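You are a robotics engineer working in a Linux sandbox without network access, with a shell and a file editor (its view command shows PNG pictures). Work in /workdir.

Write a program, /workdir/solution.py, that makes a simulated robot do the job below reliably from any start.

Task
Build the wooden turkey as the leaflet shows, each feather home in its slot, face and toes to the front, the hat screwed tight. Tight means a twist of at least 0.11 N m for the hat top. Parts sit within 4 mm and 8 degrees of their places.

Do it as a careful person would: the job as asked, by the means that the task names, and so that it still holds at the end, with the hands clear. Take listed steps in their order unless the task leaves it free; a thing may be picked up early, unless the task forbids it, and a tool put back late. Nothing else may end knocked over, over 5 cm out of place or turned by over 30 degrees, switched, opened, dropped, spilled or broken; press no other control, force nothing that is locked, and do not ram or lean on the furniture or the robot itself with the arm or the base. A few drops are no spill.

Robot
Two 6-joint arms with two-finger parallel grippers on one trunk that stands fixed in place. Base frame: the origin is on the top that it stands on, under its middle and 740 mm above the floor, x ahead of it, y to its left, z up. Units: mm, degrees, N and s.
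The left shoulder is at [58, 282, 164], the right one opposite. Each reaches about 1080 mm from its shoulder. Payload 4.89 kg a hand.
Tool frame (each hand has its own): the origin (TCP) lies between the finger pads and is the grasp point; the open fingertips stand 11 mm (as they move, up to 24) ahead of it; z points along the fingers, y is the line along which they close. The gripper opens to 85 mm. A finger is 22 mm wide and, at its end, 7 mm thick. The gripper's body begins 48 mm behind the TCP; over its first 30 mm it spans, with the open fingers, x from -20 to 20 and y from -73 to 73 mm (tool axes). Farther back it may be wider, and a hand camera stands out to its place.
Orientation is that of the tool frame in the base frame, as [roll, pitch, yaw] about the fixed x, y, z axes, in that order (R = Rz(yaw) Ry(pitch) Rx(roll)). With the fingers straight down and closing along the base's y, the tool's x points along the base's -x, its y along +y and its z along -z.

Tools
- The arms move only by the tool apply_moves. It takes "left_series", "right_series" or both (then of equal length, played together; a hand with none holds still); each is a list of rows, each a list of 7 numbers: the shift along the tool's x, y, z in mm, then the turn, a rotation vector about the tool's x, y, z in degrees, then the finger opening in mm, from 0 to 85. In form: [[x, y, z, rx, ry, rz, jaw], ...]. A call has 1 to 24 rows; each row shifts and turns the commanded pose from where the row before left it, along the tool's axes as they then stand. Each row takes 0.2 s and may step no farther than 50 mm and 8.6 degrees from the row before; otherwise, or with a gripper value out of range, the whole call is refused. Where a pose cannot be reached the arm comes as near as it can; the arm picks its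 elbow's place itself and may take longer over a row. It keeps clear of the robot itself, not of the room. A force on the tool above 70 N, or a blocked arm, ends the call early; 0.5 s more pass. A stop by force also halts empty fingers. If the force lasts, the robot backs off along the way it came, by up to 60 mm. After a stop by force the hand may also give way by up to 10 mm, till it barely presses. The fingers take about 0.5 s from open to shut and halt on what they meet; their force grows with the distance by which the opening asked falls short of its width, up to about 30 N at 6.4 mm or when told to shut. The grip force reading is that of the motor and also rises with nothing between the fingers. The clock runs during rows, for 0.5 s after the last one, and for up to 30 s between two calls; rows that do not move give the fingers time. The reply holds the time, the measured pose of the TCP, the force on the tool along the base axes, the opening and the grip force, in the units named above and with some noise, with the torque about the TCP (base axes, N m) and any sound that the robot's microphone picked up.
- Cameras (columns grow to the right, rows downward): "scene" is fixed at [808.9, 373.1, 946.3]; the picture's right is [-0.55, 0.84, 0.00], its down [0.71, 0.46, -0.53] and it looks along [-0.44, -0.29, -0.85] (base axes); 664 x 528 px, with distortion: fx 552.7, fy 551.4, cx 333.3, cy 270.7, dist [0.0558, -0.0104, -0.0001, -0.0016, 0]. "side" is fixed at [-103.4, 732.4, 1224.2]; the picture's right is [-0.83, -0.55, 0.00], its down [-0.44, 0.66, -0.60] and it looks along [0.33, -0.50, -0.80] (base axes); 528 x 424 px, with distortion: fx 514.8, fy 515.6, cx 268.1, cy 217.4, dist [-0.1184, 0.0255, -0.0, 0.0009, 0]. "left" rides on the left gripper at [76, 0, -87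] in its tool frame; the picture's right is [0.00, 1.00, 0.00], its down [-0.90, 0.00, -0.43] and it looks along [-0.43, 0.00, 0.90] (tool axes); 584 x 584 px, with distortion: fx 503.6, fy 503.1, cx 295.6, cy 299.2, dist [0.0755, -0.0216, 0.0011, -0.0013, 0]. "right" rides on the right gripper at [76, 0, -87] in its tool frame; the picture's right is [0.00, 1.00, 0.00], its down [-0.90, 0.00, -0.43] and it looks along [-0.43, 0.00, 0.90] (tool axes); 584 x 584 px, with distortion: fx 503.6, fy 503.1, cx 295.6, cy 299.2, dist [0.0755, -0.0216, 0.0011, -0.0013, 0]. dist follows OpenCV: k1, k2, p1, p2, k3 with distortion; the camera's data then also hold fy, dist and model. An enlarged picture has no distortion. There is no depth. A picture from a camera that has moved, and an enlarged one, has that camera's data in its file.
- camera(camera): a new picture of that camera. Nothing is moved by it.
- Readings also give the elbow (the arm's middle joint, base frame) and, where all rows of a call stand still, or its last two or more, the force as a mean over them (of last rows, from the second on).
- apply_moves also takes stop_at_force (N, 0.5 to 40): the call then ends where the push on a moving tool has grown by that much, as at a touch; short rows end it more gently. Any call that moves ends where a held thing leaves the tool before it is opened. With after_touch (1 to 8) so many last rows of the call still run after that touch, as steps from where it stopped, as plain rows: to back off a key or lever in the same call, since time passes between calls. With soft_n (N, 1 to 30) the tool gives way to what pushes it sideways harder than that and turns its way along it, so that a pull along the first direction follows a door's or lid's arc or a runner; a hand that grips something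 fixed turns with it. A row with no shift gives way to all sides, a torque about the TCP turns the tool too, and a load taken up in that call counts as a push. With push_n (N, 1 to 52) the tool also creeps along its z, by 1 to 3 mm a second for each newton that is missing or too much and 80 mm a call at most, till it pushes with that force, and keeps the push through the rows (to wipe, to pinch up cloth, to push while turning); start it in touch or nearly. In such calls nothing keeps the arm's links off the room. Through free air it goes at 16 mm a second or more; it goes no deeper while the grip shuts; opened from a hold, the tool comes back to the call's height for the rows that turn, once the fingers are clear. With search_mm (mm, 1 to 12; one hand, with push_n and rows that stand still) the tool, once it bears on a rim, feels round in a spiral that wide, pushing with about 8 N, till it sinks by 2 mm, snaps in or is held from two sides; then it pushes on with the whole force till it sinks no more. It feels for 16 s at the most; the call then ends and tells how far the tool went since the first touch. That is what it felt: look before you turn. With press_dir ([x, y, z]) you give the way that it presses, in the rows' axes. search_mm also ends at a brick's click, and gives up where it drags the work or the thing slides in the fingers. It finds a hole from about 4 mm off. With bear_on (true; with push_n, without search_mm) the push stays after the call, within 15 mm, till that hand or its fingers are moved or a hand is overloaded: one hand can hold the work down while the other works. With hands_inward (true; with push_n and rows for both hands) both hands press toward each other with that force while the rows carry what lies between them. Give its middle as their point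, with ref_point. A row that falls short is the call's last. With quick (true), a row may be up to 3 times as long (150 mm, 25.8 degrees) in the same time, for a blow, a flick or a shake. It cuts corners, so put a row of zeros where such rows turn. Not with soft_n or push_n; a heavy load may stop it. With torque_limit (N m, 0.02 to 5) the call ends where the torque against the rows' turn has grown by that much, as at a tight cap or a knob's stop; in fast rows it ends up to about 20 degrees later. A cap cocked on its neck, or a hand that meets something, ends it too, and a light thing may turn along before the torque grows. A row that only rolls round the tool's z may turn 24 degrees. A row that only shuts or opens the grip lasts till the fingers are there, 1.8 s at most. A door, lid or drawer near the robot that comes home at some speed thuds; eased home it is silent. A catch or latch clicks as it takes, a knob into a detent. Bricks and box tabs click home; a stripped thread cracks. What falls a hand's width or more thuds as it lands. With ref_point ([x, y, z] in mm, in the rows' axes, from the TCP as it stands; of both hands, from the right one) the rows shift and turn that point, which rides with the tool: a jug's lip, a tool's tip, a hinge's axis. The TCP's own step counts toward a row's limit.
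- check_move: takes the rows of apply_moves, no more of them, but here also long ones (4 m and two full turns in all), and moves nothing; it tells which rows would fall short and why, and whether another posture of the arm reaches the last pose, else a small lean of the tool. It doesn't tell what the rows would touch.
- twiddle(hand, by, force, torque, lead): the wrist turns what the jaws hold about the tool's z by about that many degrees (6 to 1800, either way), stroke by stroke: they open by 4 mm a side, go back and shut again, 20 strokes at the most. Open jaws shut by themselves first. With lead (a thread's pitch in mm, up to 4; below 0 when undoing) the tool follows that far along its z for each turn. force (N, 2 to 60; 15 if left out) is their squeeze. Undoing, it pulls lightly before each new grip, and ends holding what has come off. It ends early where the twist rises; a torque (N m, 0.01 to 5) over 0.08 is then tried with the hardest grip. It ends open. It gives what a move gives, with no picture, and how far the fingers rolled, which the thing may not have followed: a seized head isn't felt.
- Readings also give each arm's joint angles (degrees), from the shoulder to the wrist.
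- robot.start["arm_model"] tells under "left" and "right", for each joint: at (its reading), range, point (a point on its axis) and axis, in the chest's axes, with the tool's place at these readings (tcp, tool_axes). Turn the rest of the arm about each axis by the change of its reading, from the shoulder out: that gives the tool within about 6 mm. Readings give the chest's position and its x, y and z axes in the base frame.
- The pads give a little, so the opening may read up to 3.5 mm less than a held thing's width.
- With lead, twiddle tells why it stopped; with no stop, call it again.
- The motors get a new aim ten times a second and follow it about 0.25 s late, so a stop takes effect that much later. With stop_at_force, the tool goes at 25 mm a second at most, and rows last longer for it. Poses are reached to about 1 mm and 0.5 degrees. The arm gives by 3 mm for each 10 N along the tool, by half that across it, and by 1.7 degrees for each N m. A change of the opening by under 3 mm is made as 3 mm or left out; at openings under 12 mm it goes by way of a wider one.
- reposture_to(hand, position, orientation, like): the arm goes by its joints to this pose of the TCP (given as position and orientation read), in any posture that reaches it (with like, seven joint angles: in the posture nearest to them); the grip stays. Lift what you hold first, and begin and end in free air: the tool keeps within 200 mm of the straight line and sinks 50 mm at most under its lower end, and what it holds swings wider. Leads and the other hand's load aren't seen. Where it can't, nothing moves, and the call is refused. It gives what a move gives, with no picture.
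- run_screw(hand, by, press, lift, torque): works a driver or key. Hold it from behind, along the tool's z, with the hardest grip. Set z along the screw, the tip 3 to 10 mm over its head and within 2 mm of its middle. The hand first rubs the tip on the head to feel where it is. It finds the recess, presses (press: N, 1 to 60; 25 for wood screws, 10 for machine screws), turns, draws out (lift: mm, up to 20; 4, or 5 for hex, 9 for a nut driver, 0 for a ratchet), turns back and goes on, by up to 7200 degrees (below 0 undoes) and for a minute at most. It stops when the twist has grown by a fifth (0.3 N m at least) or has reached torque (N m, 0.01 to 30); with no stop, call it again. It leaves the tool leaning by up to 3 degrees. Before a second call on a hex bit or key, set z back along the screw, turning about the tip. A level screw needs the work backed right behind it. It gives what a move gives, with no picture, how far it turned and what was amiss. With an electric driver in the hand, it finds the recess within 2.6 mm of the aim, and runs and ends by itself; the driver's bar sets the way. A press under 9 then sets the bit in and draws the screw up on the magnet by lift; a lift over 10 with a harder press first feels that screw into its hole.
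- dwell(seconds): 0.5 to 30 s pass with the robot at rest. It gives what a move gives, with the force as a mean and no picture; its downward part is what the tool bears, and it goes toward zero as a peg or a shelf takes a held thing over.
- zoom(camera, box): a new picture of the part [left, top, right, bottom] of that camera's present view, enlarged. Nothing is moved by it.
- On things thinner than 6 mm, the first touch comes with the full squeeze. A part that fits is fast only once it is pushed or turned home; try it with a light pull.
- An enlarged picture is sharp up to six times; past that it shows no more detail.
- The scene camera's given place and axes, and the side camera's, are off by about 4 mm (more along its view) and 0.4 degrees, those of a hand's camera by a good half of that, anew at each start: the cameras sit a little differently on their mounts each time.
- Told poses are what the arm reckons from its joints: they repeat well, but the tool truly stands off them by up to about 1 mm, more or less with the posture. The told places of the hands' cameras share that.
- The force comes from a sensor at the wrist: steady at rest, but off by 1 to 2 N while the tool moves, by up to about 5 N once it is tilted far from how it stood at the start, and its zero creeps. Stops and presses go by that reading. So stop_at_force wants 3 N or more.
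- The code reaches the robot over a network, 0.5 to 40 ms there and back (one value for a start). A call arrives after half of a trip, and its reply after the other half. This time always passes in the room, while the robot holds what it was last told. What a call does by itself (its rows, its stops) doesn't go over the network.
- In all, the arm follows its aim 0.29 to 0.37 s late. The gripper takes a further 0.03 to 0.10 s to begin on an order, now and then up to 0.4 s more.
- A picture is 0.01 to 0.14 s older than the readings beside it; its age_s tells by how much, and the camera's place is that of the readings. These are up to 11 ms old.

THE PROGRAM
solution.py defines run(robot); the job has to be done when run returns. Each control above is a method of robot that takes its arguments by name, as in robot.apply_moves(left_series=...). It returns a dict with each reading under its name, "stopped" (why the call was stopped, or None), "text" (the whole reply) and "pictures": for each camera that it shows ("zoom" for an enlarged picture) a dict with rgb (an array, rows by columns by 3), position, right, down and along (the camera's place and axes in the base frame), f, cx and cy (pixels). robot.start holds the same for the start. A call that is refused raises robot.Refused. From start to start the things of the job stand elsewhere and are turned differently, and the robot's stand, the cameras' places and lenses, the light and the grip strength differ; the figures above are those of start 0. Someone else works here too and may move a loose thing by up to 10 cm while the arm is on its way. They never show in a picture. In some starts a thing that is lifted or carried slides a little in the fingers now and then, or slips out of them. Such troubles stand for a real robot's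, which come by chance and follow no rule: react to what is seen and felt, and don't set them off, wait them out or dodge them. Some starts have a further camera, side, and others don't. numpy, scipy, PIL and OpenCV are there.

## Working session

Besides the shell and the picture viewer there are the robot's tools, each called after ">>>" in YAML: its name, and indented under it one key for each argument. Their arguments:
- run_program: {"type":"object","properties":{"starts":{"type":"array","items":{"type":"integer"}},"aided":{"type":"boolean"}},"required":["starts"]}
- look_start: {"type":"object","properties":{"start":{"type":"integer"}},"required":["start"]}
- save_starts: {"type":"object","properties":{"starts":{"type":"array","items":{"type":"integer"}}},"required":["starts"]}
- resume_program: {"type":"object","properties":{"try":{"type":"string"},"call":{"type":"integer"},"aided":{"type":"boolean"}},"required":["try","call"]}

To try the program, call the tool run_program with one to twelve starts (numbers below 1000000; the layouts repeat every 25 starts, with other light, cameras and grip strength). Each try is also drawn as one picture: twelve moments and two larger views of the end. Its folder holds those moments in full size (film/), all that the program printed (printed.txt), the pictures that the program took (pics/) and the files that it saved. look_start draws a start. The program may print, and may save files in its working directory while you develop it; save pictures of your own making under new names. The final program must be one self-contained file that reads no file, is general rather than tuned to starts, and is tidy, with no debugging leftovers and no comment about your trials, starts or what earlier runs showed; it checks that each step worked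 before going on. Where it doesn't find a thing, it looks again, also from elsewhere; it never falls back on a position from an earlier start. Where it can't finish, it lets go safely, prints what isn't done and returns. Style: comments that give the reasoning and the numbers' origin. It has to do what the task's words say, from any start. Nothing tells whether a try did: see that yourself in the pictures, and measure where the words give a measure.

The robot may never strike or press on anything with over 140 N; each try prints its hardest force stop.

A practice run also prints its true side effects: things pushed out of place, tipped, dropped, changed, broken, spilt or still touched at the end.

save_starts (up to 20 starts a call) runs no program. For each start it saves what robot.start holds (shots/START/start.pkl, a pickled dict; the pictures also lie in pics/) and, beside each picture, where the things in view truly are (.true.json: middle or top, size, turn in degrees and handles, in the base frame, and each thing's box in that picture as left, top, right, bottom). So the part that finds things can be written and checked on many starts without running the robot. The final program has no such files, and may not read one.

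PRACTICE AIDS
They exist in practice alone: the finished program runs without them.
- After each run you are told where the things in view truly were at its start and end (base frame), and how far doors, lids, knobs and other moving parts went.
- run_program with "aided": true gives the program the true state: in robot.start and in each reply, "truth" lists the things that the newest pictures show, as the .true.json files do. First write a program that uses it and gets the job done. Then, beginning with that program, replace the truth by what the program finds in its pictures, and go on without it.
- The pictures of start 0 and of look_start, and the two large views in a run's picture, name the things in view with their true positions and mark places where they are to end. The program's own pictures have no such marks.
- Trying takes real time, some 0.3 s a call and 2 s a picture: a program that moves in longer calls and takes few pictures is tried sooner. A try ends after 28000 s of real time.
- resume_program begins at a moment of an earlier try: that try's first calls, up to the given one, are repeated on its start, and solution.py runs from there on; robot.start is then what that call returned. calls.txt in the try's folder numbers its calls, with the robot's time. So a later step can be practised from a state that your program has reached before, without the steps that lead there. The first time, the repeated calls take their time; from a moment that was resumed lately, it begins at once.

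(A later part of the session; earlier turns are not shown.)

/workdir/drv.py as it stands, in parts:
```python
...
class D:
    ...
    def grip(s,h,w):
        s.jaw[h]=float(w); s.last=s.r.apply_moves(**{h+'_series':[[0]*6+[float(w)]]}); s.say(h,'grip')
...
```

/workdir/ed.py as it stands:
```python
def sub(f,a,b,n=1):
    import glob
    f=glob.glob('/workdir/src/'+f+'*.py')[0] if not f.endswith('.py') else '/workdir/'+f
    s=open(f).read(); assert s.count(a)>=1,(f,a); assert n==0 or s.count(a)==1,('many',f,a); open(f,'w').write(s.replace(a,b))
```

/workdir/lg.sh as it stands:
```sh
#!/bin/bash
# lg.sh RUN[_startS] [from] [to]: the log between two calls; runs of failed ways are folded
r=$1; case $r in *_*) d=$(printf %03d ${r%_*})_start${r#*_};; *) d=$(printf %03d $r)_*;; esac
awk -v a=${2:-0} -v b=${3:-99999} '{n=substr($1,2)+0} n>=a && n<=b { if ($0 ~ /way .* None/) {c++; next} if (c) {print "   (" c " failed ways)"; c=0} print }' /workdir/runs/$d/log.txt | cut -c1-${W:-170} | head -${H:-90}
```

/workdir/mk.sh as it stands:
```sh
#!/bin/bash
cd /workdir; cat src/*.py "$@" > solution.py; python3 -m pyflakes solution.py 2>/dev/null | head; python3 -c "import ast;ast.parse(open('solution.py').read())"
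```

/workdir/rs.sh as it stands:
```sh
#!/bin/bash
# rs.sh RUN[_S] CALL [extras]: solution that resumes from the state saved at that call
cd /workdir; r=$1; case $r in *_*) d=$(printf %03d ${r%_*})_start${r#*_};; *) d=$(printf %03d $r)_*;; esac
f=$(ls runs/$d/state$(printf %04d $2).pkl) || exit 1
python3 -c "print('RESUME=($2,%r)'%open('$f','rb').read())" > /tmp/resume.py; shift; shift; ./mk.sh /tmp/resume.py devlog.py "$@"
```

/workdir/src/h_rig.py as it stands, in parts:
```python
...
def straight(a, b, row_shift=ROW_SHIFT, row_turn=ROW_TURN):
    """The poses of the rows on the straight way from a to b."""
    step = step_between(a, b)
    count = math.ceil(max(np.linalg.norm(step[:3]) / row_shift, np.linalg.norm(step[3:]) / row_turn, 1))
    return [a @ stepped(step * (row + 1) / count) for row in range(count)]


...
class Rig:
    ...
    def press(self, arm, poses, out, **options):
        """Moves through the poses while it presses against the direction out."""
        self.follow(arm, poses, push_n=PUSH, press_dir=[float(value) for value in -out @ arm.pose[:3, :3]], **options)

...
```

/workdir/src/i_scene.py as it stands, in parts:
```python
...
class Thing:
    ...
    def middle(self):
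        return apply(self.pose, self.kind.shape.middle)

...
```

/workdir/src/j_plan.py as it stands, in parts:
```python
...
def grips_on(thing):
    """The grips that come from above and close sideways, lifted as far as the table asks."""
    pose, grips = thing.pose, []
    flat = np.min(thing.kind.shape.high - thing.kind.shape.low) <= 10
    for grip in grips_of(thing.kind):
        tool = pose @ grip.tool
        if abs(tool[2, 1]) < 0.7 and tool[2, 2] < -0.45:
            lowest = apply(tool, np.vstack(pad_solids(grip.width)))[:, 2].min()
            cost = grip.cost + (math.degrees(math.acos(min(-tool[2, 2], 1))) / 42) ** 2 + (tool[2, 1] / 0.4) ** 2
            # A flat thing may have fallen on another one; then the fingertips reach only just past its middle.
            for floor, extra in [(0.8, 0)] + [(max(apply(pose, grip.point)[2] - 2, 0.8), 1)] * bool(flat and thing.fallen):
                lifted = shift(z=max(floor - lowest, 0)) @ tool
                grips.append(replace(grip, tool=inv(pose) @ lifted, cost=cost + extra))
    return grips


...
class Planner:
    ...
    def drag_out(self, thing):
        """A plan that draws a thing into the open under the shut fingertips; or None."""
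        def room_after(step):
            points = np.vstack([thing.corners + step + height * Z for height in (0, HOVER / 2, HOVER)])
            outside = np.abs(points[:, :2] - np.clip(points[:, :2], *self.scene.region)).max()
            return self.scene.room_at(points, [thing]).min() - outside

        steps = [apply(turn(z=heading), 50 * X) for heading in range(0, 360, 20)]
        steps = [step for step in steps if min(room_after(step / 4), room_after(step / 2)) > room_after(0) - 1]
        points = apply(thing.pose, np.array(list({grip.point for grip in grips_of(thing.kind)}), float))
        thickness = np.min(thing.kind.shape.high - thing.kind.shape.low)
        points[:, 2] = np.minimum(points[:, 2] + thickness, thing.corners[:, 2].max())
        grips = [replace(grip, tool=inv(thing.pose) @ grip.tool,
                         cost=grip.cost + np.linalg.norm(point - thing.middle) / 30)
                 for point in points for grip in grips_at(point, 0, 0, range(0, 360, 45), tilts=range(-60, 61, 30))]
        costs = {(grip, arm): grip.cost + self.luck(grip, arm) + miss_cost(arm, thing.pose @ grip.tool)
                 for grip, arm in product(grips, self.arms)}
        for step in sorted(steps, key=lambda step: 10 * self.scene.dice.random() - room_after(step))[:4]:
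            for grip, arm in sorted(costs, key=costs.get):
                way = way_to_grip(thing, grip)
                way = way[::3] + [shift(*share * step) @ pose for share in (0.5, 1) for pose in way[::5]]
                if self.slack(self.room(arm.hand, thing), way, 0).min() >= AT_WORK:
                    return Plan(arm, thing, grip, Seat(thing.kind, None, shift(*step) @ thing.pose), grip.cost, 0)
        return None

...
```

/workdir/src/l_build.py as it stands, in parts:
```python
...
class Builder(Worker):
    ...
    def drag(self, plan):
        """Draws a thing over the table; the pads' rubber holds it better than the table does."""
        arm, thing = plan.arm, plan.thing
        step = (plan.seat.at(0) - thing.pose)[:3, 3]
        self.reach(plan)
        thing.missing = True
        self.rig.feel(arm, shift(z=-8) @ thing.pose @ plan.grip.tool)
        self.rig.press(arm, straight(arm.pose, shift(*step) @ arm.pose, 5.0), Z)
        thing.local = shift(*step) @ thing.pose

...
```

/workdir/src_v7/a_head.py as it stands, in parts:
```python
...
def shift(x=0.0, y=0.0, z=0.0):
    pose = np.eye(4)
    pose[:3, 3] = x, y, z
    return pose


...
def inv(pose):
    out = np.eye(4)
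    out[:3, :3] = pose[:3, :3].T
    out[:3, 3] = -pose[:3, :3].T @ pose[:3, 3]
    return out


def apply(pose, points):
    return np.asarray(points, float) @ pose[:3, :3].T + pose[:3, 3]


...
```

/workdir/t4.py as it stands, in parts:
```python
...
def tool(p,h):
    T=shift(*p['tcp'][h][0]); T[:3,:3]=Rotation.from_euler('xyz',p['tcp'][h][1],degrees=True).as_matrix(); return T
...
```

```bash
cd /workdir && cat src/a_head.py src/h_rig.py src/i_scene.py
```

```text
"""Builds the wooden turkey.

The hands' cameras survey the table, and each thing is found by its colours and then measured by fitting
a model of its edges. For each part in the leaflet's order, a planner picks the arm and the grip that are
free at both ends of the way. The part and its seat are measured together just before they meet, the part
is lowered by feel, and a last picture has to show it home. Any step that fails raises a Setback, after
which the program looks again and plans anew from what it then sees.
"""
import math
from collections import deque
from contextlib import suppress
from dataclasses import dataclass, replace
from functools import lru_cache
from itertools import chain, pairwise, product, takewhile

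import cv2
import numpy as np
from scipy.optimize import linear_sum_assignment
from scipy.sparse.csgraph import dijkstra
from scipy.spatial import ConvexHull
from scipy.spatial.transform import Rotation


# ---------------------------------------------------------------- poses
# A pose is a 4 x 4 matrix; lengths are in mm and angles in degrees.

X, Y, Z = np.eye(3)


def shift(x=0.0, y=0.0, z=0.0):
    pose = np.eye(4)
    pose[:3, 3] = x, y, z
    return pose


def turn(x=0.0, y=0.0, z=0.0):
    """The turn by a rotation vector."""
    pose = np.eye(4)
    pose[:3, :3] = cv2.Rodrigues(np.radians([float(x), float(y), float(z)]))[0]
    return pose


def inv(pose):
    out = np.eye(4)
    out[:3, :3] = pose[:3, :3].T
    out[:3, 3] = -pose[:3, :3].T @ pose[:3, 3]
    return out


def apply(pose, points):
    return np.asarray(points, float) @ pose[:3, :3].T + pose[:3, 3]


def placed(poses, points):
    """The points under each of n poses: (n, points, 3)."""
    return np.asarray(points, float) @ poses[:, :3, :3].transpose(0, 2, 1) + poses[:, None, :3, 3]


def step_between(a, b):
    """Shift and rotation vector that lead from pose a to pose b, in a's axes."""
    rel = inv(a) @ b
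    return np.r_[rel[:3, 3], Rotation.from_matrix(rel[:3, :3]).as_rotvec(degrees=True)]


def stepped(step):
    return shift(*step[:3]) @ turn(*step[3:])


def gap(a, b):
    """Distance and angle between two poses."""
    step = step_between(a, b)
    return np.linalg.norm(step[:3]), np.linalg.norm(step[3:])


def on_table(x, y, yaw=0.0, z=0.0):
    return shift(x, y, z) @ turn(z=yaw)


def yaw_of(pose):
    return math.degrees(math.atan2(pose[1, 0], pose[0, 0]))


def unit(v):
    v = np.asarray(v, float)
    return v / np.maximum(np.linalg.norm(v, axis=-1, keepdims=True), 1e-9)


DOWN = turn(y=180)  # the tool with its fingers straight down


# ---------------------------------------------------------------- the robot

ROW_SHIFT, ROW_TURN = 46.0, 8.2  # a little under what one row may step
TOUCH = 5.0  # N; above the force reading's error in motion, and too little to shift the stand
PUSH = 8.0  # N; enough for the friction in a seat; the stand slides from about 11 N sideways
OPEN = 85


class Setback(Exception):
    """A step went wrong; the job may still be done by looking again and trying anew."""


class Arm:
    def __init__(self, hand, reply):
        self.hand = hand
        self.read(reply)
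        self.jaw = OPEN  # the commanded opening
        view = View.of(reply["pictures"][hand])
        self.mount = inv(self.pose) @ view.pose  # its camera in the tool frame, as told
        self.f, self.centre, self.size = view.f, view.centre, view.size.min()
        self.lens = np.eye(4)  # from the camera's told pose to its true one
        self.white = np.log(np.full(3, 170.0))  # the table's colour as that camera saw it last
        self.load = None  # the thing in the fingers
        self.grip = None  # how it was taken
        self.load_width = 0.0
        self.tries = 0  # how often it has tried to put in its load
        self.misses = []  # the poses at which it has failed to take hold since it last did
        self.unsure = False  # the load may not sit in the fingers as it was last measured
        self.trail = deque(maxlen=10)  # the last postures that it has come by
        self.way_out = None  # in a tight place: the direction out of it, and a pose that is clear

    def read(self, reply):
        self.pose = shift(*reply[f"{self.hand}_position"])
        self.pose[:3, :3] = Rotation.from_euler("xyz", reply[f"{self.hand}_orientation"], degrees=True).as_matrix()
        self.joints = np.delete(reply[f"{self.hand}_joint angles"], 2)
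        self.width = reply[f"{self.hand}_grip_width"]
        self.force = np.array(reply[f"{self.hand}_contact_force"])
        self.twist = -np.dot(reply[f"{self.hand}_torque"], self.pose[:3, 2])  # against a roll about z

    @property
    def balls(self):
        return robot_balls(self.hand, self.joints)[0][0]

    @property
    def opening(self):
        return int(np.clip(round(self.width), 0, OPEN))


def straight(a, b, row_shift=ROW_SHIFT, row_turn=ROW_TURN):
    """The poses of the rows on the straight way from a to b."""
    step = step_between(a, b)
    count = math.ceil(max(np.linalg.norm(step[:3]) / row_shift, np.linalg.norm(step[3:]) / row_turn, 1))
    return [a @ stepped(step * (row + 1) / count) for row in range(count)]


def by_joints(hand, a, b):
    """The poses of the rows that turn all joints evenly from posture a to posture b."""
    fine = forward(hand, np.linspace(a, b, 200))[1]
    moves = np.linalg.norm(np.diff(fine[:, :3, 3], axis=0), axis=1) / ROW_SHIFT
    turns = np.degrees(np.diff(fine[:, :3, :3], axis=0).reshape(-1, 9))
    done = np.r_[0, np.cumsum(np.maximum(moves, np.linalg.norm(turns, axis=1) / math.sqrt(2) / ROW_TURN) + 1e-6)]
    shares = np.interp(np.linspace(0, done[-1], math.ceil(done[-1]) + 1), done, np.linspace(0, 1, 200))
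    return list(forward(hand, a + np.outer(shares[1:], b - a))[1])


class Rig:
    """The robot's controls, in terms of poses and views."""

    def __init__(self, robot):
        self.robot = robot
        self.arms = {hand: Arm(hand, robot.start) for hand in HANDS}

    def call(self, control, **arguments):
        try:
            reply = getattr(self.robot, control)(**arguments)
        except self.robot.Refused as refusal:
            raise Setback(f"{control} was refused: {refusal}") from None
        if "left_position" in reply:
            for arm in self.arms.values():
                arm.read(reply)
        return reply

    def follow(self, arm, poses, **options):
        """Moves through the poses, one row each. Returns why it stopped early, or None.

        The rows are reckoned from the measured pose, so each call also makes up for the last one's error."""
        rows = [[*map(float, step_between(a, b)), float(arm.jaw)] for a, b in zip([arm.pose, *poses], poses)]
        for first in range(0, len(rows), 24):
            reply = self.call("apply_moves", **{f"{arm.hand}_series": rows[first:first + 24]}, **options)
            if reply["stopped"]:
                return reply["stopped"]
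        return None

    def move(self, arm, poses):
        """Moves through free air, and makes sure that the hand got there."""
        stopped = self.follow(arm, [*poses, poses[-1]])
        distance, angle = gap(poses[-1], arm.pose)
        if stopped or distance > 15 or angle > 5:
            raise Setback(f"the {arm.hand} arm did not get through: {stopped or 'it fell short'}")

    def glide(self, arm, pose, row_shift=20.0):
        self.move(arm, straight(arm.pose, pose, row_shift, 5.0))

    def feel(self, arm, pose, force=TOUCH, start=None):
        """Goes straight toward a pose, from start if given, till it touches. Returns how far short it ends."""
        poses = straight(arm.pose, pose, 5.0, 2.0) if start is None else [start, *straight(start, pose, 5.0, 2.0)]
        self.follow(arm, poses, stop_at_force=force)
        return gap(arm.pose, pose)[0]

    def press(self, arm, poses, out, **options):
        """Moves through the poses while it presses against the direction out."""
        self.follow(arm, poses, push_n=PUSH, press_dir=[float(value) for value in -out @ arm.pose[:3, :3]], **options)

    def set_jaw(self, arm, opening):
        arm.jaw = int(np.clip(opening, 0, OPEN))
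        self.follow(arm, [arm.pose])

    def twiddle(self, arm, by, torque, lead):
        self.call("twiddle", hand=arm.hand, by=by, torque=torque, lead=lead)
        arm.jaw = arm.opening

    def holds_twist(self, arm, torque):
        """Grips what is between the open fingers, and tells whether it bears that twist at rest."""
        opening = arm.jaw
        self.set_jaw(arm, 0)
        self.follow(arm, [arm.pose] * 2)
        before = arm.twist
        # A tight hat takes up about 0.1 N m for each degree.
        for _ in range(5):
            self.follow(arm, [arm.pose @ turn(z=1.0)] * 3)
            if arm.twist - before > torque:
                break
        holds = arm.twist - before > torque
        self.set_jaw(arm, opening)
        return holds

    def calibrate(self, arm, views):
        """Finds where the hand's camera truly sits from its views of the open pads, and corrects these views."""
        # In the mean of the views only the fingers stay sharp.
        still = [View(np.mean([view.rgb for view in views], 0), arm.f, arm.centre, arm.mount)]
        pads = pads_shape(OPEN)
        # The pads' long edges fit at any depth, so several are tried.
        fit = best_of(fit_pose(pads, slide_onto_edges(pads, shift(z=depth), still, (), 6, shift(), [0]), still,
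                               [3, 3, 3, 0.03, 0.03, 0.3], reach=1.5, finest=0.1, frame=arm.mount)
                      for depth in range(-12, 13, 2))
        arm.lens = inv(arm.mount) @ inv(fit.pose) @ arm.mount
        for view in views:
            view.pose = view.pose @ arm.lens

    def look(self, arm, points=None, masked=True):
        """A view from the hand: the whole picture, or an enlarged one that holds the points."""
        if points is None:
            view = View.of(self.call("camera", camera=arm.hand)["pictures"][arm.hand])
        else:
            local = apply(inv(arm.pose @ arm.mount @ arm.lens), points)
            pixels = arm.f * local[:, :2] / np.maximum(local[:, 2:], 20) + arm.centre
            # A sixth of the picture is as sharp as it gets.
            size = int(np.clip(np.ptp(pixels, axis=0).max() + 24, 98, arm.size))
            corner = np.clip((pixels.min(0) + pixels.max(0) - size) / 2, 0, arm.size - size).astype(int)
            box = [*map(int, corner), *map(int, corner + size)]
            view = View.of(self.call("zoom", camera=arm.hand, box=box)["pictures"]["zoom"])
        view.pose = view.pose @ arm.lens
        if masked:
            idle = self.arms[other(arm.hand)]
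            balls = [MAST, *PEDESTALS.values(), arm_balls(idle.hand, idle.joints)[0][0], hand_balls(idle.pose[None])[0],
                     arm_balls(arm.hand, arm.joints)[0][0, :WRIST_BALL + 5]]
            fingers = gripper_solids(arm.opening)[:FINGER_SOLIDS]
            view.note_robot(np.vstack(balls), [apply(arm.pose, solid) for solid in fingers])
        if points is None:
            view.note_white(arm.white)
            arm.white = view.white
        view.white = arm.white
        return view


# ---------------------------------------------------------------- where things are

FOUND = 0.2  # a search's least score, edges times colours
FOUND_FALLEN = 0.24  # with more poses to choose from, a wrong one scores higher
SURE = 0.33  # from this score on, no second look is needed
STEADY = 0.42  # a thing that has slid along one of its sides may score nearly this at its old place
GONE = 0.1  # under this score, a thing is not where it was
NUDGE = 130.0  # someone may move a thing by 100 mm


@dataclass(eq=False)
class Thing:
    kind: Kind
    local: np.ndarray = None  # its pose in its carrier's frame; None while it is lost
    carrier: object = None  # a rack, the stand or an arm; None stands for the table
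    built: str = None  # the name of its seat, once it sits in the turkey
    missing: bool = False  # it is not where it was last seen, or has not been seen yet
    fallen: bool = False  # it may lie in any way

    @property
    def pose(self):
        return self.local if self.carrier is None else self.carrier.pose @ self.local

    @property
    def base(self):
        """The thing on the table that it moves with."""
        return self.carrier.base if isinstance(self.carrier, Thing) else self

    @property
    def middle(self):
        return apply(self.pose, self.kind.shape.middle)

    @property
    def corners(self):
        return apply(self.pose, np.vstack(self.kind.shape.corners))

    @property
    def out(self):
        """The way in which it can be lifted."""
        if self.carrier:
            return self.pose[:3, 2]
        # Some 50 mm up, the robot keeps its fingers 105 mm off a pedestal's axis. A thing that lies under
        # this bulge is taken out at a slant of 30 degrees.
        away = (self.corners - np.copysign(BASE, (1, self.middle[1], 1))) * (1, 1, 0)
        return unit(Z + unit(away.mean(0)) * np.interp(np.linalg.norm(away, axis=1).min(), (100, 130), (0.58, 0)))

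    def put(self, pose, carrier=None):
        self.carrier, self.missing = carrier, False
        self.local = pose if carrier is None else inv(carrier.pose) @ pose


class Scene:
    """The things on the table, as last seen."""

    def __init__(self):
        self.stand, self.cards = Thing(STAND), [Thing(COLOUR_CARD), Thing(LEAFLET)]
        self.racks = [Thing(LONG_RACK), Thing(SHORT_RACK)]
        self.parts = {kind: Thing(kind) for kind in (FEET, BODY, WINGS, HEAD, BRIM, HAT, COLLAR)}
        self.feathers = [Thing(kind, shift(*place, RACK_FLOOR), rack) for rack in self.racks
                         for kind, place in zip(FAN[rack.kind], RACK_PLACES[rack.kind])]
        # Large things come first: once found, they keep their colours from being taken for small ones.
        self.loose = [self.stand, *self.racks, *self.cards, *self.parts.values()]
        self.things = self.loose + self.feathers
        self.votes = {}  # for each feather, how much it has looked like each colour
        self.region = TABLE
        self.dice = np.random.default_rng(0)
        for thing in self.loose:
            thing.missing = True

    def known(self, but=()):
        return [thing for thing in self.things if thing.base.local is not None and thing not in but]

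    def obstacles(self, but=()):
        return [(thing.kind.bulk or thing.kind.shape, thing.pose) for thing in self.known(but)]

    def screens(self, but=()):
        return [(thing.kind.shape, thing.pose) for thing in self.known(but)]

    def room_at(self, points, but):
        """How far points near the table lie from the things on it and from the robot's feet."""
        return np.min([shape.distance(apply(inv(pose), points)) for shape, pose in self.obstacles(but)]
                      + [off_robot(points)], 0)

    def riders(self, thing):
        return [rider for rider in self.things if rider.carrier is thing]

    def whole(self, thing):
        """The shape of a thing with all that it carries."""
        solids = [apply(rider.local, solid) for rider in self.riders(thing) for solid in rider.kind.shape.corners]
        return Shape(thing.kind.shape.corners + solids, thing.kind.shape.marks, 4.0) if solids else thing.kind.shape

    def search(self, thing, views, region, rests=(np.eye(4),), most=4):
        region = np.clip(region, *self.region)
        but = [thing, *self.riders(thing)]
        screens = self.screens(but) + [(card.kind.bulk, card.pose) for card in self.known(but) if card in self.cards]
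        return search(thing.kind, self.whole(thing), views, masks_of(views, screens), screens, region, rests, most)

    def search_fallen(self, thing, views, region):
        """The likeliest pose of a thing that may lie in any way, on the table or on other things."""
        kind, screens, region = thing.kind, self.screens([thing]), np.clip(region, *self.region + [[25], [-25]])
        alike = [(card.kind.bulk, card.pose) for card in self.known() if card in self.cards]
        alike += [(other.kind.shape, other.pose) for other in self.known([thing])
                  if likeness(np.float32(COLOURS[other.kind.colour]), kind.colour) > 0.2]
        masks = masks_of(views, alike, screens)

        def polished(pose, doubt, odds):
            middle = shift(*apply(pose, kind.shape.middle))
            fit = fit_pose(kind.shape, pose, views, doubt, screens, doubt[0], frame=middle)
            # The views disagree by a mm or two, so each is scored with a little shift of its own.
            each = [self.scored(thing, fit_pose(kind.shape, fit.pose, [view], [0.5] * 3 + [0.01] * 3, screens, 2.5),
                                [view]) for view in views]
            return replace(fit, match=odds * sum(own.match * own.count for own in each) / (fit.count + 1))

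        fits = []
        # The racks and the stand's base are both about 23 mm high.
        for rest, (height, odds) in product(kind.rests, ((0, 1.0), (23, 0.85))):
            pose = search(kind, kind.shape, views, masks, screens, region, [shift(z=height) @ rest], 3).pose
            if pose is not None and (height == 0 or self.room_at(pose[None, :3, 3] * [1, 1, 0] + 10 * Z, [thing]) < 10):
                fits.append(polished(pose, [3, 3, 3, 0.1, 0.1, 5], odds))
        # It may also lie aslant. The white collar does not stand out from the table enough to be found by colour.
        aslant = [fit.pose for fit in fits]
        if kind is not COLLAR:
            aslant += tumbled_poses(kind, views, masks, region, screens, self.dice)
        return best_of([Fit(None, 0.0, 0.0), *fits, *(polished(pose, [6, 6, 6, 15, 15, 15], 0.8) for pose in aslant)])

    def scored(self, thing, fit, views):
        """The fit with a match that takes in the colours; shade from the hand makes these the weaker sign."""
        screens, total, count = self.screens([thing]), 0.0, 0.15
        for view, (colour, points) in product(views, [*thing.kind.patches, *thing.kind.tells * thing.fallen]):
            places = apply(fit.pose, points)
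            seen = view.sees(places, screens)
            total += np.mean(likeness(view.tints(view.project(places)[0]), colour) * seen)
            count += seen.mean()
        return replace(fit, match=fit.match * fit.count / (fit.count + 15) * math.sqrt(total / count))

    def refit(self, thing, pose, views):
        """Fits a thing on the table at about that pose."""
        shape, screens = thing.kind.shape, self.screens([thing])
        pose = settled(shape, pose)
        fit = fit_on_table(shape, pose, views, screens, 3.0)
        if fit.match < 0.6:
            slid = slide_onto_edges(shape, pose, views, screens, 12.0)
            fit = best_of([fit, fit_on_table(shape, slid, views, screens, 3.0)])
        if thing.kind.period == 1 and pose[2, 2] > 0.99:  # a round thing shows no turn
            fit.pose[:3, :3] = thing.pose[:3, :3]
        return self.scored(thing, fit, views)

    def follow(self, thing, views):
        """Updates a thing on the table, also if it has been moved. Tells whether the views show it."""
        fit = self.refit(thing, thing.pose, views)
        if fit.match < STEADY:
            moved = self.search(thing, views, thing.middle[:2] + [[-NUDGE], [NUDGE]], [rest_of(thing.pose)])
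            moved = self.refit(thing, moved.pose, views) if moved.match > FOUND else moved
            fit = moved if moved.match > 1.15 * fit.match else fit
        if fit.match > FOUND:
            thing.put(settled(thing.kind.shape, fit.pose))
        return fit.match > FOUND

    def may_be_there(self, thing, views):
        """Whether the few edges that the views show of a thing, if any, agree with its place."""
        fit = fit_on_table(thing.kind.shape, thing.pose, views, self.screens([thing]), 3.0)
        return fit.count < 25 or fit.match > 0.35

    def share_seen(self, thing, view):
        """How much of a thing lies open to the view."""
        return view.sees(apply(thing.pose, thing.kind.patches[0][1]), self.screens([thing])).mean()

    def shows_well(self, thing, view):
        """Whether the view shows most of a thing, and at least 40 pixels wide."""
        width = 2 * thing.kind.shape.radius * view.f / view.project(thing.middle)[1]
        return width > 40 and self.share_seen(thing, view) > 0.7

    def strays(self, view, but):
        """The things on the table that the view should show plainly, and does not."""
        return [thing for thing in self.known([*but, *self.cards])
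                if thing.carrier is None and not thing.missing and self.shows_well(thing, view)
                and self.refit(thing, thing.pose, [view]).match < GONE]

    def in_seat(self, thing, starts, views):
        """The best fit of a thing that sits in a hole or on the post, at one of the poses starts."""
        screens = self.screens([thing])
        fits = [fit_pose(thing.kind.shape, start, views, [0.7, 0.7, 3, 1.5, 1.5, 4], screens) for start in starts]
        return best_of(self.scored(thing, fit, views) for fit in fits)

    def sort_feathers(self, rack, views):
        """Shares out the colours that a rack holds among its feathers, by how these have looked."""
        feathers = self.riders(rack)
        if not feathers:
            return
        kinds = [feather.kind for feather in feathers]
        for feather in feathers:
            points = apply(feather.pose, feather.kind.patches[0][1])
            votes = self.votes.setdefault(feather, dict.fromkeys(COLOURS, 0.0))
            for view in views:
                pixels, depths = view.project(points)
                weight = view.sees(points, self.screens([feather])) * view.f / depths
                for colour in votes:
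                    votes[colour] += likeness(view.tints(pixels), colour) @ weight
        table = np.array([[self.votes[feather][kind.colour] for kind in kinds] for feather in feathers])
        for row, column in zip(*linear_sum_assignment(table / (table.sum(1, keepdims=True) + 1), maximize=True)):
            feathers[row].kind = kinds[column]


def rest_of(pose):
    """How a thing lies, without its place on the table."""
    return shift(-pose[0, 3], -pose[1, 3]) @ pose


def settled(shape, pose):
    """The pose without the little lean and lift that a fit leaves; a thing that lies on another keeps it."""
    if apply(pose, np.vstack(shape.corners))[:, 2].min() > 6:
        return pose
    if pose[2, 2] > 0.999:
        pose = on_table(*pose[:2, 3], yaw_of(pose))
    return shift(z=-apply(pose, np.vstack(shape.corners))[:, 2].min()) @ pose
```

```bash
cd /workdir && cat src/f_search.py; cat devlog.py drop2.py quit3.py
```

```text
# ---------------------------------------------------------------- searching

def likeness(tints, colour):
    """How well tints go with a colour, from 0 to 1.

    Shade changes the brightness and gloss the saturation much more than either changes the hue."""
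    brightness, *chroma = COLOURS[colour]
    saturation = math.hypot(*chroma)
    along = unit(np.add(chroma, 1e-6))
    off = tints[..., 1:] - np.float32(chroma)
    misfit = (((tints[..., 0] - brightness) / 0.3) ** 2 + (off @ along / (0.05 + 0.2 * saturation)) ** 2
              + (off @ (along[::-1] * [1, -1]) / (0.05 + 0.06 * saturation)) ** 2)
    return 1 / (1 + (misfit / 4) ** 2)


def colour_scores(kind, poses, views, masks):
    """For each pose, how far the views show the kind's colours where they should be."""
    scores = []
    for colour, points in kind.patches:
        places = placed(poses, points)
        total, count = 0.0, 0.0
        for view, mask in zip(views, masks):
            pixels, depths = view.project(places)
            seen = view.shows(pixels, depths, mask)
            if seen.any():
                total = total + np.sum(likeness(view.tints(pixels), colour) * seen, 1)
                count = count + seen.sum(1)
        scores.append(np.zeros(len(poses)) + total / (count + 0.15 * len(points)))
    return 0.5 * scores[0] + 0.5 * np.mean(scores, 0)


def table_grid(region, cell, height):
    ranges = [np.arange(low, high, cell) for low, high in np.transpose(region)]
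    return np.stack(np.meshgrid(*ranges, [height], indexing="ij"), -1)[:, :, 0]


def off_robot(spots):
    """How far spots on the table lie from the feet of the robot's mast and arms."""
    return np.min([np.linalg.norm(spots[..., :2] - ball[:2], axis=-1) - ball[3] - 10
                   for ball in (MAST[0], *(balls[0] for balls in PEDESTALS.values()))], 0)


def blobs(kind, rest, views, masks, region, most):
    """Places on the table where the kind's leading colour makes a blob of its size."""
    colour, points = kind.patches[0]
    inner, outer = kind.blob
    cell = float(np.clip(inner / 4, 2.5, 6))
    grid = table_grid(region, cell, apply(rest, points)[:, 2].mean())
    total, count = np.zeros((2,) + grid.shape[:2], np.float32)
    for view, mask in zip(views, masks):
        pixels, depths = view.project(grid)
        # Steep views count most, as they show a thing where it stands.
        weight = view.shows(pixels, depths, mask) * unit(view.pose[:3, 3] - grid)[..., 2] ** 4
        total += weight * likeness(view.tints(pixels), colour)
        count += weight
    span = np.arange(-round(outer / cell) - 1, round(outer / cell) + 2) * cell
    radii = np.hypot(span, span[:, None])
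    disc, rim = ((cv2.filter2D(total, -1, kernel / kernel.sum()) /
                  (cv2.filter2D(count, -1, kernel / kernel.sum()) + 0.1))
                 for kernel in (1.0 * (radii <= inner), 1.0 * (abs(radii - outer) <= cell)))
    contrast, places = disc - rim, []
    contrast[off_robot(grid) < inner] = 0
    while len(places) < most and contrast.max() > 0.15:
        places.append(grid[np.unravel_index(contrast.argmax(), contrast.shape)])
        contrast[np.linalg.norm(grid - places[-1], axis=-1) < max(outer * 0.7, 20)] = 0
    return places


def poses_round(kind, rest, place):
    """Poses to try for a blob, in groups of like yaw: (yaws, shifts, 4, 4)."""
    lead = apply(rest, kind.patches[0][1]).mean(0)
    period = kind.period if rest[2, 2] > 0.99 else 360
    span = np.linspace(-1, 1, 7) * max(kind.blob[0] * 0.4, 4)
    yaws = np.arange(0, period, 3 if kind.shape.radius > 80 else 15)
    poses = np.array([on_table(*place[:2], yaw) @ shift(-lead[0], -lead[1]) @ rest for yaw in yaws])
    return poses[:, None] + np.array([shift(x, y) - np.eye(4) for x in span for y in span])


def fit_on_table(shape, pose, views, screens, reach, finest=0.4):
    """Fits a thing that keeps its way of lying: it may only slide and turn on the table."""
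    middle = apply(pose, shape.middle)
    frame = shift(*middle[:2])
    return fit_pose(shape, pose, views, [3 * reach, 3 * reach, 0.4, 0.1, 0.1, 15], screens, reach, finest, frame)


def slide_onto_edges(shape, pose, views, screens, span, frame=None, turns=None):
    """The pose, slid by up to span mm and turned a little, at which most edges run the right way.

    It slides and turns in the x-y plane of frame, which is the table if left out."""
    if frame is None:
        frame = shift(*apply(pose, shape.middle)[:2])
        turns = np.linspace(-1, 1, 5) * min(math.degrees(span / 2 / shape.radius), 12)
    steps = np.linspace(-span, span, 13)
    slides = np.array([shift(x, y) for x in steps for y in steps])
    poses = np.vstack([frame @ slides @ turn(z=angle) @ inv(frame) @ pose for angle in turns])
    scores = np.zeros(len(poses))
    for view in views:
        trace = visible_edges(view, shape, pose, screens, most=120)
        if len(trace.points) > 5:
            pixels, depths = view.project(placed(poses, trace.points))
            flow = view.sample(view.edge_flow(round(1 + span / 9 * np.median(trace.scale))), pixels)
            x, y = trace.across.T
            agreement = flow[..., 0] * (x * x - y * y) + flow[..., 1] * 2 * x * y
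            scores += agreement * view.shows(pixels, depths) @ trace.weight
    return poses[scores.argmax()]


def masks_of(views, screens, props=()):
    """Depth images in which the robot and the screens hide what they cover, and props what lies behind them."""
    masks = [view.depth.copy() for view in views]
    for view, mask in zip(views, masks):
        solids = [apply(pose, solid) for shape, pose in props for solid in shape.corners]
        for depth, index in sorted((-view.project(solid)[1].max(), index) for index, solid in enumerate(solids)):
            view.paint(mask, solids[index], -depth, rim=1)
        np.minimum(mask, view.depth, out=mask)
        for shape, pose in screens:
            for solid in shape.corners:
                view.paint(mask, apply(pose, solid), 0.0, rim=1)
    return masks


def search(kind, shape, views, masks, screens, region, rests, most):
    """The likeliest place of a thing in the region: a Fit whose match includes its colours."""
    span = float(np.clip(shape.radius / 4, 8, 30))

    def tried(start):
        start = slide_onto_edges(shape, start, views, screens, span)
        fit = fit_on_table(shape, start, views, screens, span / 5 + 1, 0.7)
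        fit.match *= colour_scores(kind, fit.pose[None], views, masks)[0] * fit.count / (fit.count + 15)
        return fit

    fits = [Fit(None, 0.0, 0.0)]
    for rest in rests:
        for place in blobs(kind, rest, views, masks, region, most):
            poses = poses_round(kind, rest, place)
            scores = colour_scores(kind, poses.reshape(-1, 4, 4), views, masks).reshape(poses.shape[:2])
            by_yaw = scores.max(1)
            for _ in range(4):
                yaw = by_yaw.argmax()
                if by_yaw[yaw] < max(0.3, 0.8 * scores.max(), best_of(fits).match):
                    break
                start = poses[yaw, scores[yaw].argmax()]
                fits.append(tried(start))
                by_yaw[[gap(start, pose)[1] < 20 for pose in poses[:, 0]]] = 0
    # An outline often fits nearly as well when it is turned by quarters, so these are tried too.
    best = best_of(fits)
    if best.pose is not None:
        middle = shift(*apply(best.pose, shape.middle if shape.radius > 45 else np.zeros(3))[:2])
        fits += [tried(middle @ turn(z=yaw) @ inv(middle) @ best.pose) for yaw in range(0, kind.period, 90)]
    return best_of(fits)


@lru_cache(None)
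def skin_of(shape):
    """Points spread over a shape's surface, ways to look at it, and how much each point shows from each way."""
    dice, planes = np.random.default_rng(0), np.vstack(shape.planes)
    points = surface_points(shape.corners, shape.radius / 12)
    points = dice.permutation(points[shape.distance(points) > -0.2])[:200]
    normals = planes[abs(points @ planes[:, :3].T + planes[:, 3]).argmin(1), :3]
    ways = unit(dice.normal(size=(600, 3)))
    return points, ways, np.array([np.maximum(normals @ way, 0) * ~shape.hides(1e3 * way, points) for way in ways])


def depth_table(obstacles, middle, span, cell=4):
    """A quick way to tell how deep points within span of middle lie in the table or in an obstacle."""
    steps = np.arange(-span, span, cell)
    grid = middle + np.stack(np.meshgrid(steps, steps, steps, indexing="ij"), -1)
    near = [(shape, inv(pose)) for shape, pose in obstacles if shape.distance(apply(inv(pose), middle)) < span]
    depths = -np.min([grid[..., 2]] + [shape.distance(apply(back, grid)) for shape, back in near], 0)

    def depth_at(points):
        cells = np.clip(np.rint((points - grid[0, 0, 0]) / cell), 0, len(steps) - 1).astype(int)
        return depths[tuple(np.moveaxis(cells, -1, 0))]

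    return depth_at


def tumbled_poses(kind, views, masks, region, obstacles, dice):
    """Poses, in any way of lying, whose outline best covers the kind's colour in all the views.

    Poses are strewn where all views show that colour. Each climbs by random steps that get ever
    smaller, and after each step the worst drop out."""
    shape, colour, centred = kind.shape, kind.colour, shift(*-kind.shape.middle)
    maps = []
    for view in views:
        tints = view.tints(np.stack(np.meshgrid(*map(np.arange, view.size)), -1))
        own = likeness(tints, colour)
        maps.append(np.float32(np.clip(4 * own / (own + likeness(tints, "table") + 0.4) - 1.6, -1, 1)))

    def votes(places):
        for view, image, mask in zip(views, maps, masks):
            pixels, depths = view.project(places)
            yield view, view.sample(image, pixels) * view.shows(pixels, depths, mask)

    def gain(poses, depth_at):
        points, ways, shown = skin_of(shape)
        places, covered = placed(poses @ centred, points), 0
        for view, vote in votes(places):
            toward = np.einsum("ni,nij->nj", view.pose[:3, 3] - poses[:, :3, 3], poses[:, :3, :3])
            covered += np.mean(vote * shown[np.argmax(toward @ ways.T, 1)], 1)
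            for tint, patch in (*kind.patches[1:], *kind.tells):
                covered += 0.1 * likeness(view.tints(view.project(placed(poses @ centred, patch))[0]), tint).mean(1)
        return covered / len(views) - 0.01 * np.maximum(depth_at(places).max(1) - 3, 0)

    spots = np.vstack([table_grid(region, 4, height) for height in range(4, 130, 8)])
    odds = np.maximum(sum(vote for _, vote in votes(spots)), 0).ravel() ** 6 + 1e-9
    spots = spots.reshape(-1, 3)
    for _ in range(3):
        first = spots[np.argmax(cv2.blur(odds.reshape(-1, len(np.arange(*region[:, 1], 4))), (5, 5)))]
        inside = np.linalg.norm((spots - first)[:, :2], axis=1) < 1.5 * shape.radius
        depth_at = depth_table(obstacles, first, 2 * shape.radius)
        swarm = np.tile(np.eye(4), (3000, 1, 1))
        swarm[:, :3, :3] = Rotation.random(len(swarm), random_state=dice).as_matrix()
        # The middle of a hollow thing lies between its coloured places.
        swarm[:, :3, 3] = dice.choice(spots[inside], (2, len(swarm)), p=odds[inside] / odds[inside].sum()).mean(0)
        gains = gain(swarm, depth_at)
        for spread, kept in np.geomspace((1, 160), (0.08, 8), 16):
            tries = np.repeat(swarm[np.argsort(-gains)[:round(kept)], None], 12, 1)
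            for pose in tries.swapaxes(0, 1)[1:]:
                pose[:, :3, :3] @= Rotation.from_rotvec(dice.normal(0, 0.3 * spread, (len(pose), 3))).as_matrix()
                pose[:, :3, 3] += dice.normal(0, 7 * spread, (len(pose), 3))
            gains = gain(tries.reshape(-1, 4, 4), depth_at).reshape(tries.shape[:2])
            swarm, gains = tries[np.arange(len(tries)), gains.argmax(1)], gains.max(1)
        for pose in swarm:
            # Of a part that is the same on both faces, the upper face is taken for the top.
            yield pose @ turn(y=180 * (pose[2, 2] < 0 and kind in (FEET, BODY, BRIM))) @ centred
        odds[inside] = 1e-9


def table_bounds(views):
    """The range of x and y in which the table's plane looks grey in the views."""
    grid = table_grid(TABLE, 10, 0)
    grey = count = 0
    for view in views:
        pixels, depths = view.project(grid)
        seen, tints = view.shows(pixels, depths), view.tints(pixels)
        grey = grey + seen * (np.linalg.norm(tints[..., 1:], axis=-1) < 0.09) * (tints[..., 0] > -0.5)
        count = count + seen
    plain = cv2.erode(np.uint8(grey > 0.6 * count), np.ones((5, 5), np.uint8))
    spots = grid[plain > 0][:, :2]
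    return np.array([spots.min(0) - 20, spots.max(0) + 20]) if len(spots) > 2000 else TABLE


# ======== dev logging
import pickle,time as _time,traceback,sys
np.set_printoptions(precision=1,suppress=True,linewidth=200)
G={'n':0,'calls':0,'t':0,'B':None,'cpu':_time.process_time(),'f':open('log.txt','w'),'base':0}
def log(*a): print(f"[{G['calls']} {G['t']:.0f}s]",*a,file=G['f'],flush=True)
_print=print
def print(*a,**k):
    if 'file' not in k: log('SAY',*a); a=(f"[{G['calls']}]",)+a
    _print(*a,**k)
_call=Rig.call
def call(self,control,**kw):
    r=_call(self,control,**kw); G['calls']+=1; G['t']=r.get('time',G['t']); G['last']=r
    if 'left_position' in r:
        ex=[l for l in r['text'].split('\n') if l.strip() and not l.startswith(('left_','right_','chest','time','head','truth')) and 'joints allow' not in l and not l.startswith(('hardest press','stops so far'))]
        ex=[l.replace('the force on the tool changed by as much as was asked','TOUCH').replace('; the commanded pose is now the measured one','')[:300] for l in ex]
        if ex and control not in('camera','zoom') and not(len(ex)==1 and 'TOUCH' in ex[0]): log('  !',control,' | '.join(ex))
    if r.get('truth'): G['truth']=r['truth']
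    return r
Rig.call=call
def state(B):
    T=B.scene.things
    ref=lambda c: None if c is None else c.hand if isinstance(c,Arm) else T.index(c)
    return dict(things=[(t.kind.name,t.local,ref(t.carrier),t.built,t.missing) for t in T],fallen=[t.fallen for t in T],region=B.scene.region,surveys=B.surveys,
      votes={T.index(k):v for k,v in B.scene.votes.items()},
      arms={a.hand:dict(pose=a.pose,joints=a.joints,width=a.width,jaw=a.jaw,lens=a.lens,mount=a.mount,white=a.white,load=ref(a.load),load_width=a.load_width,griptool=a.grip and a.grip.tool,tries=a.tries,unsure=a.unsure,way_out=a.way_out) for a in B.arms})
def restore(B,s):
    T=B.scene.things; K={t.kind.name:t.kind for t in T}
    ref=lambda c: None if c is None else B.rig.arms[c] if isinstance(c,str) else T[c]
    for t,(n,l,c,b,m) in zip(T,s['things']): t.kind,t.local,t.carrier,t.built,t.missing=K[n],l,ref(c),b,m
    for t,f in zip(T,s.get('fallen',())): t.fallen=f
    B.scene.region,B.surveys=s['region'],s['surveys']; B.scene.votes={T[k]:v for k,v in s['votes'].items()}
    for a in B.arms:
        a.__dict__.update({k:v for k,v in s['arms'][a.hand].items() if k not in('pose','joints','width','aim','camera')}); a.load=ref(a.load)
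        if getattr(a,'griptool',None) is not None: a.grip=Grip(a.griptool,None,0,0)
        if 'whites' in s: a.white=s['whites'][a.hand]
_look=Rig.look
def look(self,arm,points=None,masked=True):
    v=_look(self,arm,points,masked); v.n=G['calls']; B=G['B']
    d=dict(rgb=cv2.imencode('.jpg',v.rgb,[1,96])[1],f=v.f,centre=v.centre,pose=v.pose,white=v.white,depth=cv2.imencode('.png',np.clip(v.depth,0,65535).astype(np.uint16))[1],hand=arm.hand,tool=arm.pose,width=arm.width,zoom=points is not None,
           things=[(t.kind.name,t.pose,'arm' if isinstance(t.carrier,Arm) else t.carrier and t.carrier.kind.name,t.built) for t in B.scene.known()],truth=G.get('truth'),state=state(B))
    pickle.dump(d,open(f'view{v.n:04d}.pkl','wb')); return v
Rig.look=look
def wrap(cls,name,show):
    f=getattr(cls,name)
    def g(self,*a,**k):
        pre=show(self,a,None,True)
        r=f(self,*a,**k); s=show(self,a,r,pre)
        if s: log(s)
        return r
    setattr(cls,name,g)
def P3(T): return f"({T[0,3]:.0f},{T[1,3]:.0f},{T[2,3]:.0f};{yaw_of(T):.0f}"+(f" up{T[2,2]:.2f})" if T[2,2]<.99 else ")")
wrap(Scene,'search',lambda s,a,r,p: None if p is True else f" search {a[0].kind.name} {r.match:.2f} {P3(r.pose) if r.pose is not None else ''} views {len(a[1])}")
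_scored=Scene.scored
def scored(self,thing,fit,views):
    r=_scored(self,thing,fit,views); G['score']=f'{fit.match:.2f} n{fit.count:.0f} s{r.match:.2f}'; return r
Scene.scored=scored
_fit_pose=fit_pose
def fit_pose(shape,pose,views,doubt,screens=(),reach=4.0,finest=0.25,frame=None):
    r=_fit_pose(shape,pose,views,doubt,screens,reach,finest,frame)
    c=sys._getframe(1); c=c.f_back if c.f_code.co_name=='<genexpr>' else c
    if c.f_code.co_name in('sight','show') and (frame is not None or c.f_code.co_name=='show' or gap(pose,r.pose)[0]>1.5):
        F=pose if frame is None else frame
        log(f"  {c.f_code.co_name} {'thing' if frame is not None else 'other'} {r.match:.2f} n{r.count:.0f}",step_between(F,r.pose@inv(pose)@F),f'tip {gap(pose,r.pose)[0]:.1f}')
    return r
wrap(Scene,'follow',lambda s,a,r,p: a[0].pose if p is True else f"  follow {a[0].kind.name} {r} {G['score']} {step_between(p,a[0].pose)[[0,1,5]]}")
wrap(Scene,'in_seat',lambda s,a,r,p: None if p is True else f"  in seat {a[0].kind.name} {r.match:.2f} n{r.count:.0f} {step_between(a[1][0],r.pose)}")
wrap(Builder,'show',lambda s,a,r,p: a[0].load.local if p is True else f"  SHOWN {step_between(np.eye(4),a[0].load.local@inv(p))}")
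wrap(Builder,'sink',lambda s,a,r,p: None if p is True else f"  sink {a[1].name} to {a[2]:.0f}: {r:.1f}")
wrap(Builder,'look_for',lambda s,a,r,p: log('LOOK FOR',a[0].kind.name) if p is True else f"  looked: missing {a[0].missing} {P3(a[0].pose) if a[0].base.local is not None else ''}")
wrap(Rig,'feel',lambda s,a,r,p: None if p is True else f"  feel short {r:.1f} F {a[0].force}")
wrap(Rig,'holds_twist',lambda s,a,r,p: None if p is True else f"  holds twist {r}")
wrap(Rig,'set_jaw',lambda s,a,r,p: a[0].twist if p is True else f"  jaw {a[1]:.0f} -> {a[0].width} twist before {p:.2f}")
wrap(Worker,'way',lambda s,a,r,p: _time.process_time() if p is True else (f"  way {a[0].hand} {None if r is None else len(r)} {_time.process_time()-p:.1f}s" if r is None or len(r)>3 else None))
_reach=Builder.reach
def reach(self,plan):
    log('PICK',plan.thing.kind.name,plan.arm.hand,P3(plan.thing.pose),f"for {plan.seat and plan.seat.name} grip cost {plan.grip.cost:.1f} w {plan.grip.width} open {plan.opening} cpu {_time.process_time()-G['cpu']:.0f}"); return _reach(self,plan)
Builder.reach=reach
_advance=Builder.advance
def advance(self,whim):
    pickle.dump(state(self),open(f"state{G['calls']:04d}.pkl",'wb')); return _advance(self,whim)
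Builder.advance=advance
_init=Builder.__init__
def init(self,robot):
    if 'RESUME' in globals():
        rs=[robot.camera(camera=h) for h in HANDS]; robot.start={**(robot.start if 'left_position' in robot.start else robot.dwell(seconds=0.5)),'pictures':{**rs[0]['pictures'],**rs[1]['pictures']}}
    _init(self,robot); G['B']=self
    if 'RESUME' in globals():
        restore(self,pickle.loads(RESUME[1])); G['calls']=RESUME[0]
Builder.__init__=init
wrap(Rig,'calibrate',lambda s,a,r,p: None if p is True else f" lens {a[0].hand} {step_between(np.eye(4),a[0].lens)}")
wrap(Scene,'search_fallen',lambda s,a,r,p: None if p is True else f" FALLEN {a[0].kind.name} {r.match:.2f} {P3(r.pose) if r.pose is not None else ''} views {len(a[1])}")
wrap(Builder,'slide',lambda s,a,r,p: a[0].thing.pose if p is True else f"  SLID wanted {step_between(p,a[0].seat.at(0))[[0,1,5]]} got {step_between(p,a[0].thing.pose)[[0,1,5]]}")

# dev: lets things drop somewhere on the carry
_go=Worker.go
def go(self,arm,way):
    r=G.setdefault('dice',np.random.default_rng(int(abs(self.rig.robot.start['pictures']['left']['f']*1000))+DROP_SEED)); done=G.setdefault('dropped',set()); t=arm.load
    if t is None or t in done: return _go(self,arm,way)
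    done.add(t)
    if r.random()>(P_FEATHER if t.kind in FEATHERS else P_PART): return _go(self,arm,way)
    poses=[]
    for a,b in zip(way,way[1:]): poses+=poses[-1:]*2+by_joints(arm.hand,a,b)
    k=int(r.integers(0,min(len(poses),12))); poses=(poses+poses[-1:]*3)[:k+3]
    rows=[[*map(float,step_between(p0,p1)),0. if i<k else min(85.,arm.width+10)] for i,(p0,p1) in enumerate(zip([arm.pose]+poses,poses))]
    self.rig.call('apply_moves',**{arm.hand+'_series':rows}); self.rig.set_jaw(arm,0)
    raise Setback(f'DEV DROP of the {t.kind.name} at row {k} {P3(poses[k])}')
Worker.go=go
P_FEATHER,P_PART,DROP_SEED=0.15,0.5,0

# dev: ends the run early when no plan is found
_fetch=Builder.fetch
def fetch(self,planner,step):
    try: return _fetch(self,planner,step)
    except Setback as s:
        if 'no way yet' in str(s):
            G['noway']=G.get('noway',0)+1
            if G['noway']>=4: globals()['PATIENCE']=0
        raise
Builder.fetch=fetch
```

```bash
cd /workdir && cat ed.py && python3 - <<'E'
from ed import sub
sub('j_','''            for floor, extra in [(0.8, 0)] + [(max(apply(pose, grip.point)[2] - 2, 0.8), 1)] * bool(flat and thing.fallen):
''','''            for floor, extra in [(0.8, 0)] + [(max(apply(pose, grip.point)[2] - 2, 0.8), 1)] * fallen_flat:
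''')
sub('j_','''    flat = np.min(thing.kind.shape.high - thing.kind.shape.low) <= 10
''','''    fallen_flat = bool(thing.fallen and np.min(thing.kind.shape.high - thing.kind.shape.low) <= 10)
''')
sub('j_','''        grips = [replace(grip, tool=inv(thing.pose) @ grip.tool,
                         cost=grip.cost + np.linalg.norm(point - thing.middle) / 30)
''','''        # A tilted fingertip touches with its lower corner, 11 mm from its middle.
        grips = [replace(grip, tool=inv(thing.pose) @ grip.tool @ shift(11 * np.clip(2 * grip.tool[2, 0], -1, 1)),
                         cost=grip.cost + np.linalg.norm(point - thing.middle) / 30)
''')
sub('l_','''        self.rig.press(arm, straight(arm.pose, shift(*step) @ arm.pose, 5.0), Z)
''','''        self.rig.press(arm, [arm.pose] * 4 + straight(arm.pose, shift(*step) @ arm.pose, 5.0), Z)
''')
E
grep -n "def pad_solids" -A14 src/d_z_robot.py; ./lg.sh 54_15 425 470 | head -60; ./rs.sh 54_15 435
```

```text
def sub(f,a,b,n=1):
    import glob
    f=glob.glob('/workdir/src/'+f+'*.py')[0] if not f.endswith('.py') else '/workdir/'+f
    s=open(f).read(); assert s.count(a)>=1,(f,a); assert n==0 or s.count(a)==1,('many',f,a); open(f,'w').write(s.replace(a,b))
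10:def pad_solids(opening):
11-    tip = finger_reach(opening)
12-    half = [(6 + 5 * math.cos(a), tip - 5 + 5 * math.sin(a)) for a in np.radians([0, 30, 60, 90])]
13-    outline = mirrored(half + [(11, tip - 37.4)])
14-    return [slab(outline, 1, (side * opening / 2, side * (opening / 2 + 6.5))) for side in (-1, 1)]
15-
16-
17-def pads_shape(opening):
18-    """The pads as the hand's own camera sees them, with the seams of their 1.5 mm of rubber."""
19-    seams = [(block((11,), (side * (opening / 2 + 1.5),), finger_reach(opening) - np.array([5, 37.4])), X)
20-             for side in (-1, 1)]
21-    return Shape(pad_solids(opening), seams, 0.7)
22-
23-
24-def link(a, b, radius):
[426 756s]   feel short 42.0 F [-1.3  0.4 -1.1]
[427 766s]   ! apply_moves the right tool went since the first touch: [-0.4, -0.8, 0.1] | stopped in row 2 (right hand): it sank and bears again, or is held from two side
[427 766s]   sink collar to 4: 0.9
[428 767s]   jaw 38 -> 37.6 twist before 0.01
[430 769s]   follow stand True 0.72 n305 s0.51 [-0.2 -0.7 -0.1]
[431 769s]   in seat collar 0.75 n220 [-0.7 -0.2  0.8 -0.   0.3 -0.4]
[431 769s] PICK head left (193,-303,0;44) for head grip cost 0.0 w 42 open 62 cpu 225
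[435 787s]  search head 0.37 (164,-387,-1;11) views 1
[435 787s]   follow head True 0.64 n172 s0.40 [-79.3 -40.8 -33.6]
[435 787s] SAY Trying again: the head has been moved.
[436 788s] PICK head left (164,-387,0;10) for None grip cost 1.1 w 0 open 0 cpu 263
[439 825s]   follow head True 0.58 n212 s0.43 [-1.   0.1  1.5]
[441 827s]   follow head True 0.61 n181 s0.46 [ 0.3 -0.   0. ]
[442 829s]   feel short 12.2 F [-0.8  0.3  1.1]
[444 834s] LOOK FOR head
[449 843s]  search head 0.47 (163,-389,-1;12) views 2
[449 843s]   follow head True 0.64 n315 s0.49 [-45.1 -24.8   0.1]
[449 843s]   looked: missing False (163,-389,0;12)
[449 843s] PICK head left (163,-389,0;12) for None grip cost 1.1 w 0 open 0 cpu 307
[453 882s]   follow head True 0.57 n212 s0.42 [ 0.   0.9 -0.3]
[455 884s]   follow head True 0.60 n180 s0.46 [0.3 0.  0.2]
[456 886s]   feel short 12.3 F [-0.9  0.2  1.4]
[458 890s] LOOK FOR head
[463 900s]  search head 0.46 (162,-389,-1;12) views 2
[463 900s]   follow head True 0.63 n315 s0.48 [-44.8 -24.9  -0.1]
[463 900s]   looked: missing False (162,-389,0;12)
[463 900s] PICK head right (162,-389,0;12) for None grip cost 2.7 w 0 open 0 cpu 346
[468 936s]   feel short 18.2 F [-2.3 -0.6  2.3]
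[470 940s] LOOK FOR head
```

```bash
cd /workdir && python3 - <<'E'
from ed import sub
sub('j_','lower corner, 11 mm from its middle','lower corner, some 9 mm from its middle')
sub('j_','shift(11 * np.clip','shift(9 * np.clip')
E
./rs.sh 54_15 435 quit3.py
```

```text
(no output)
```

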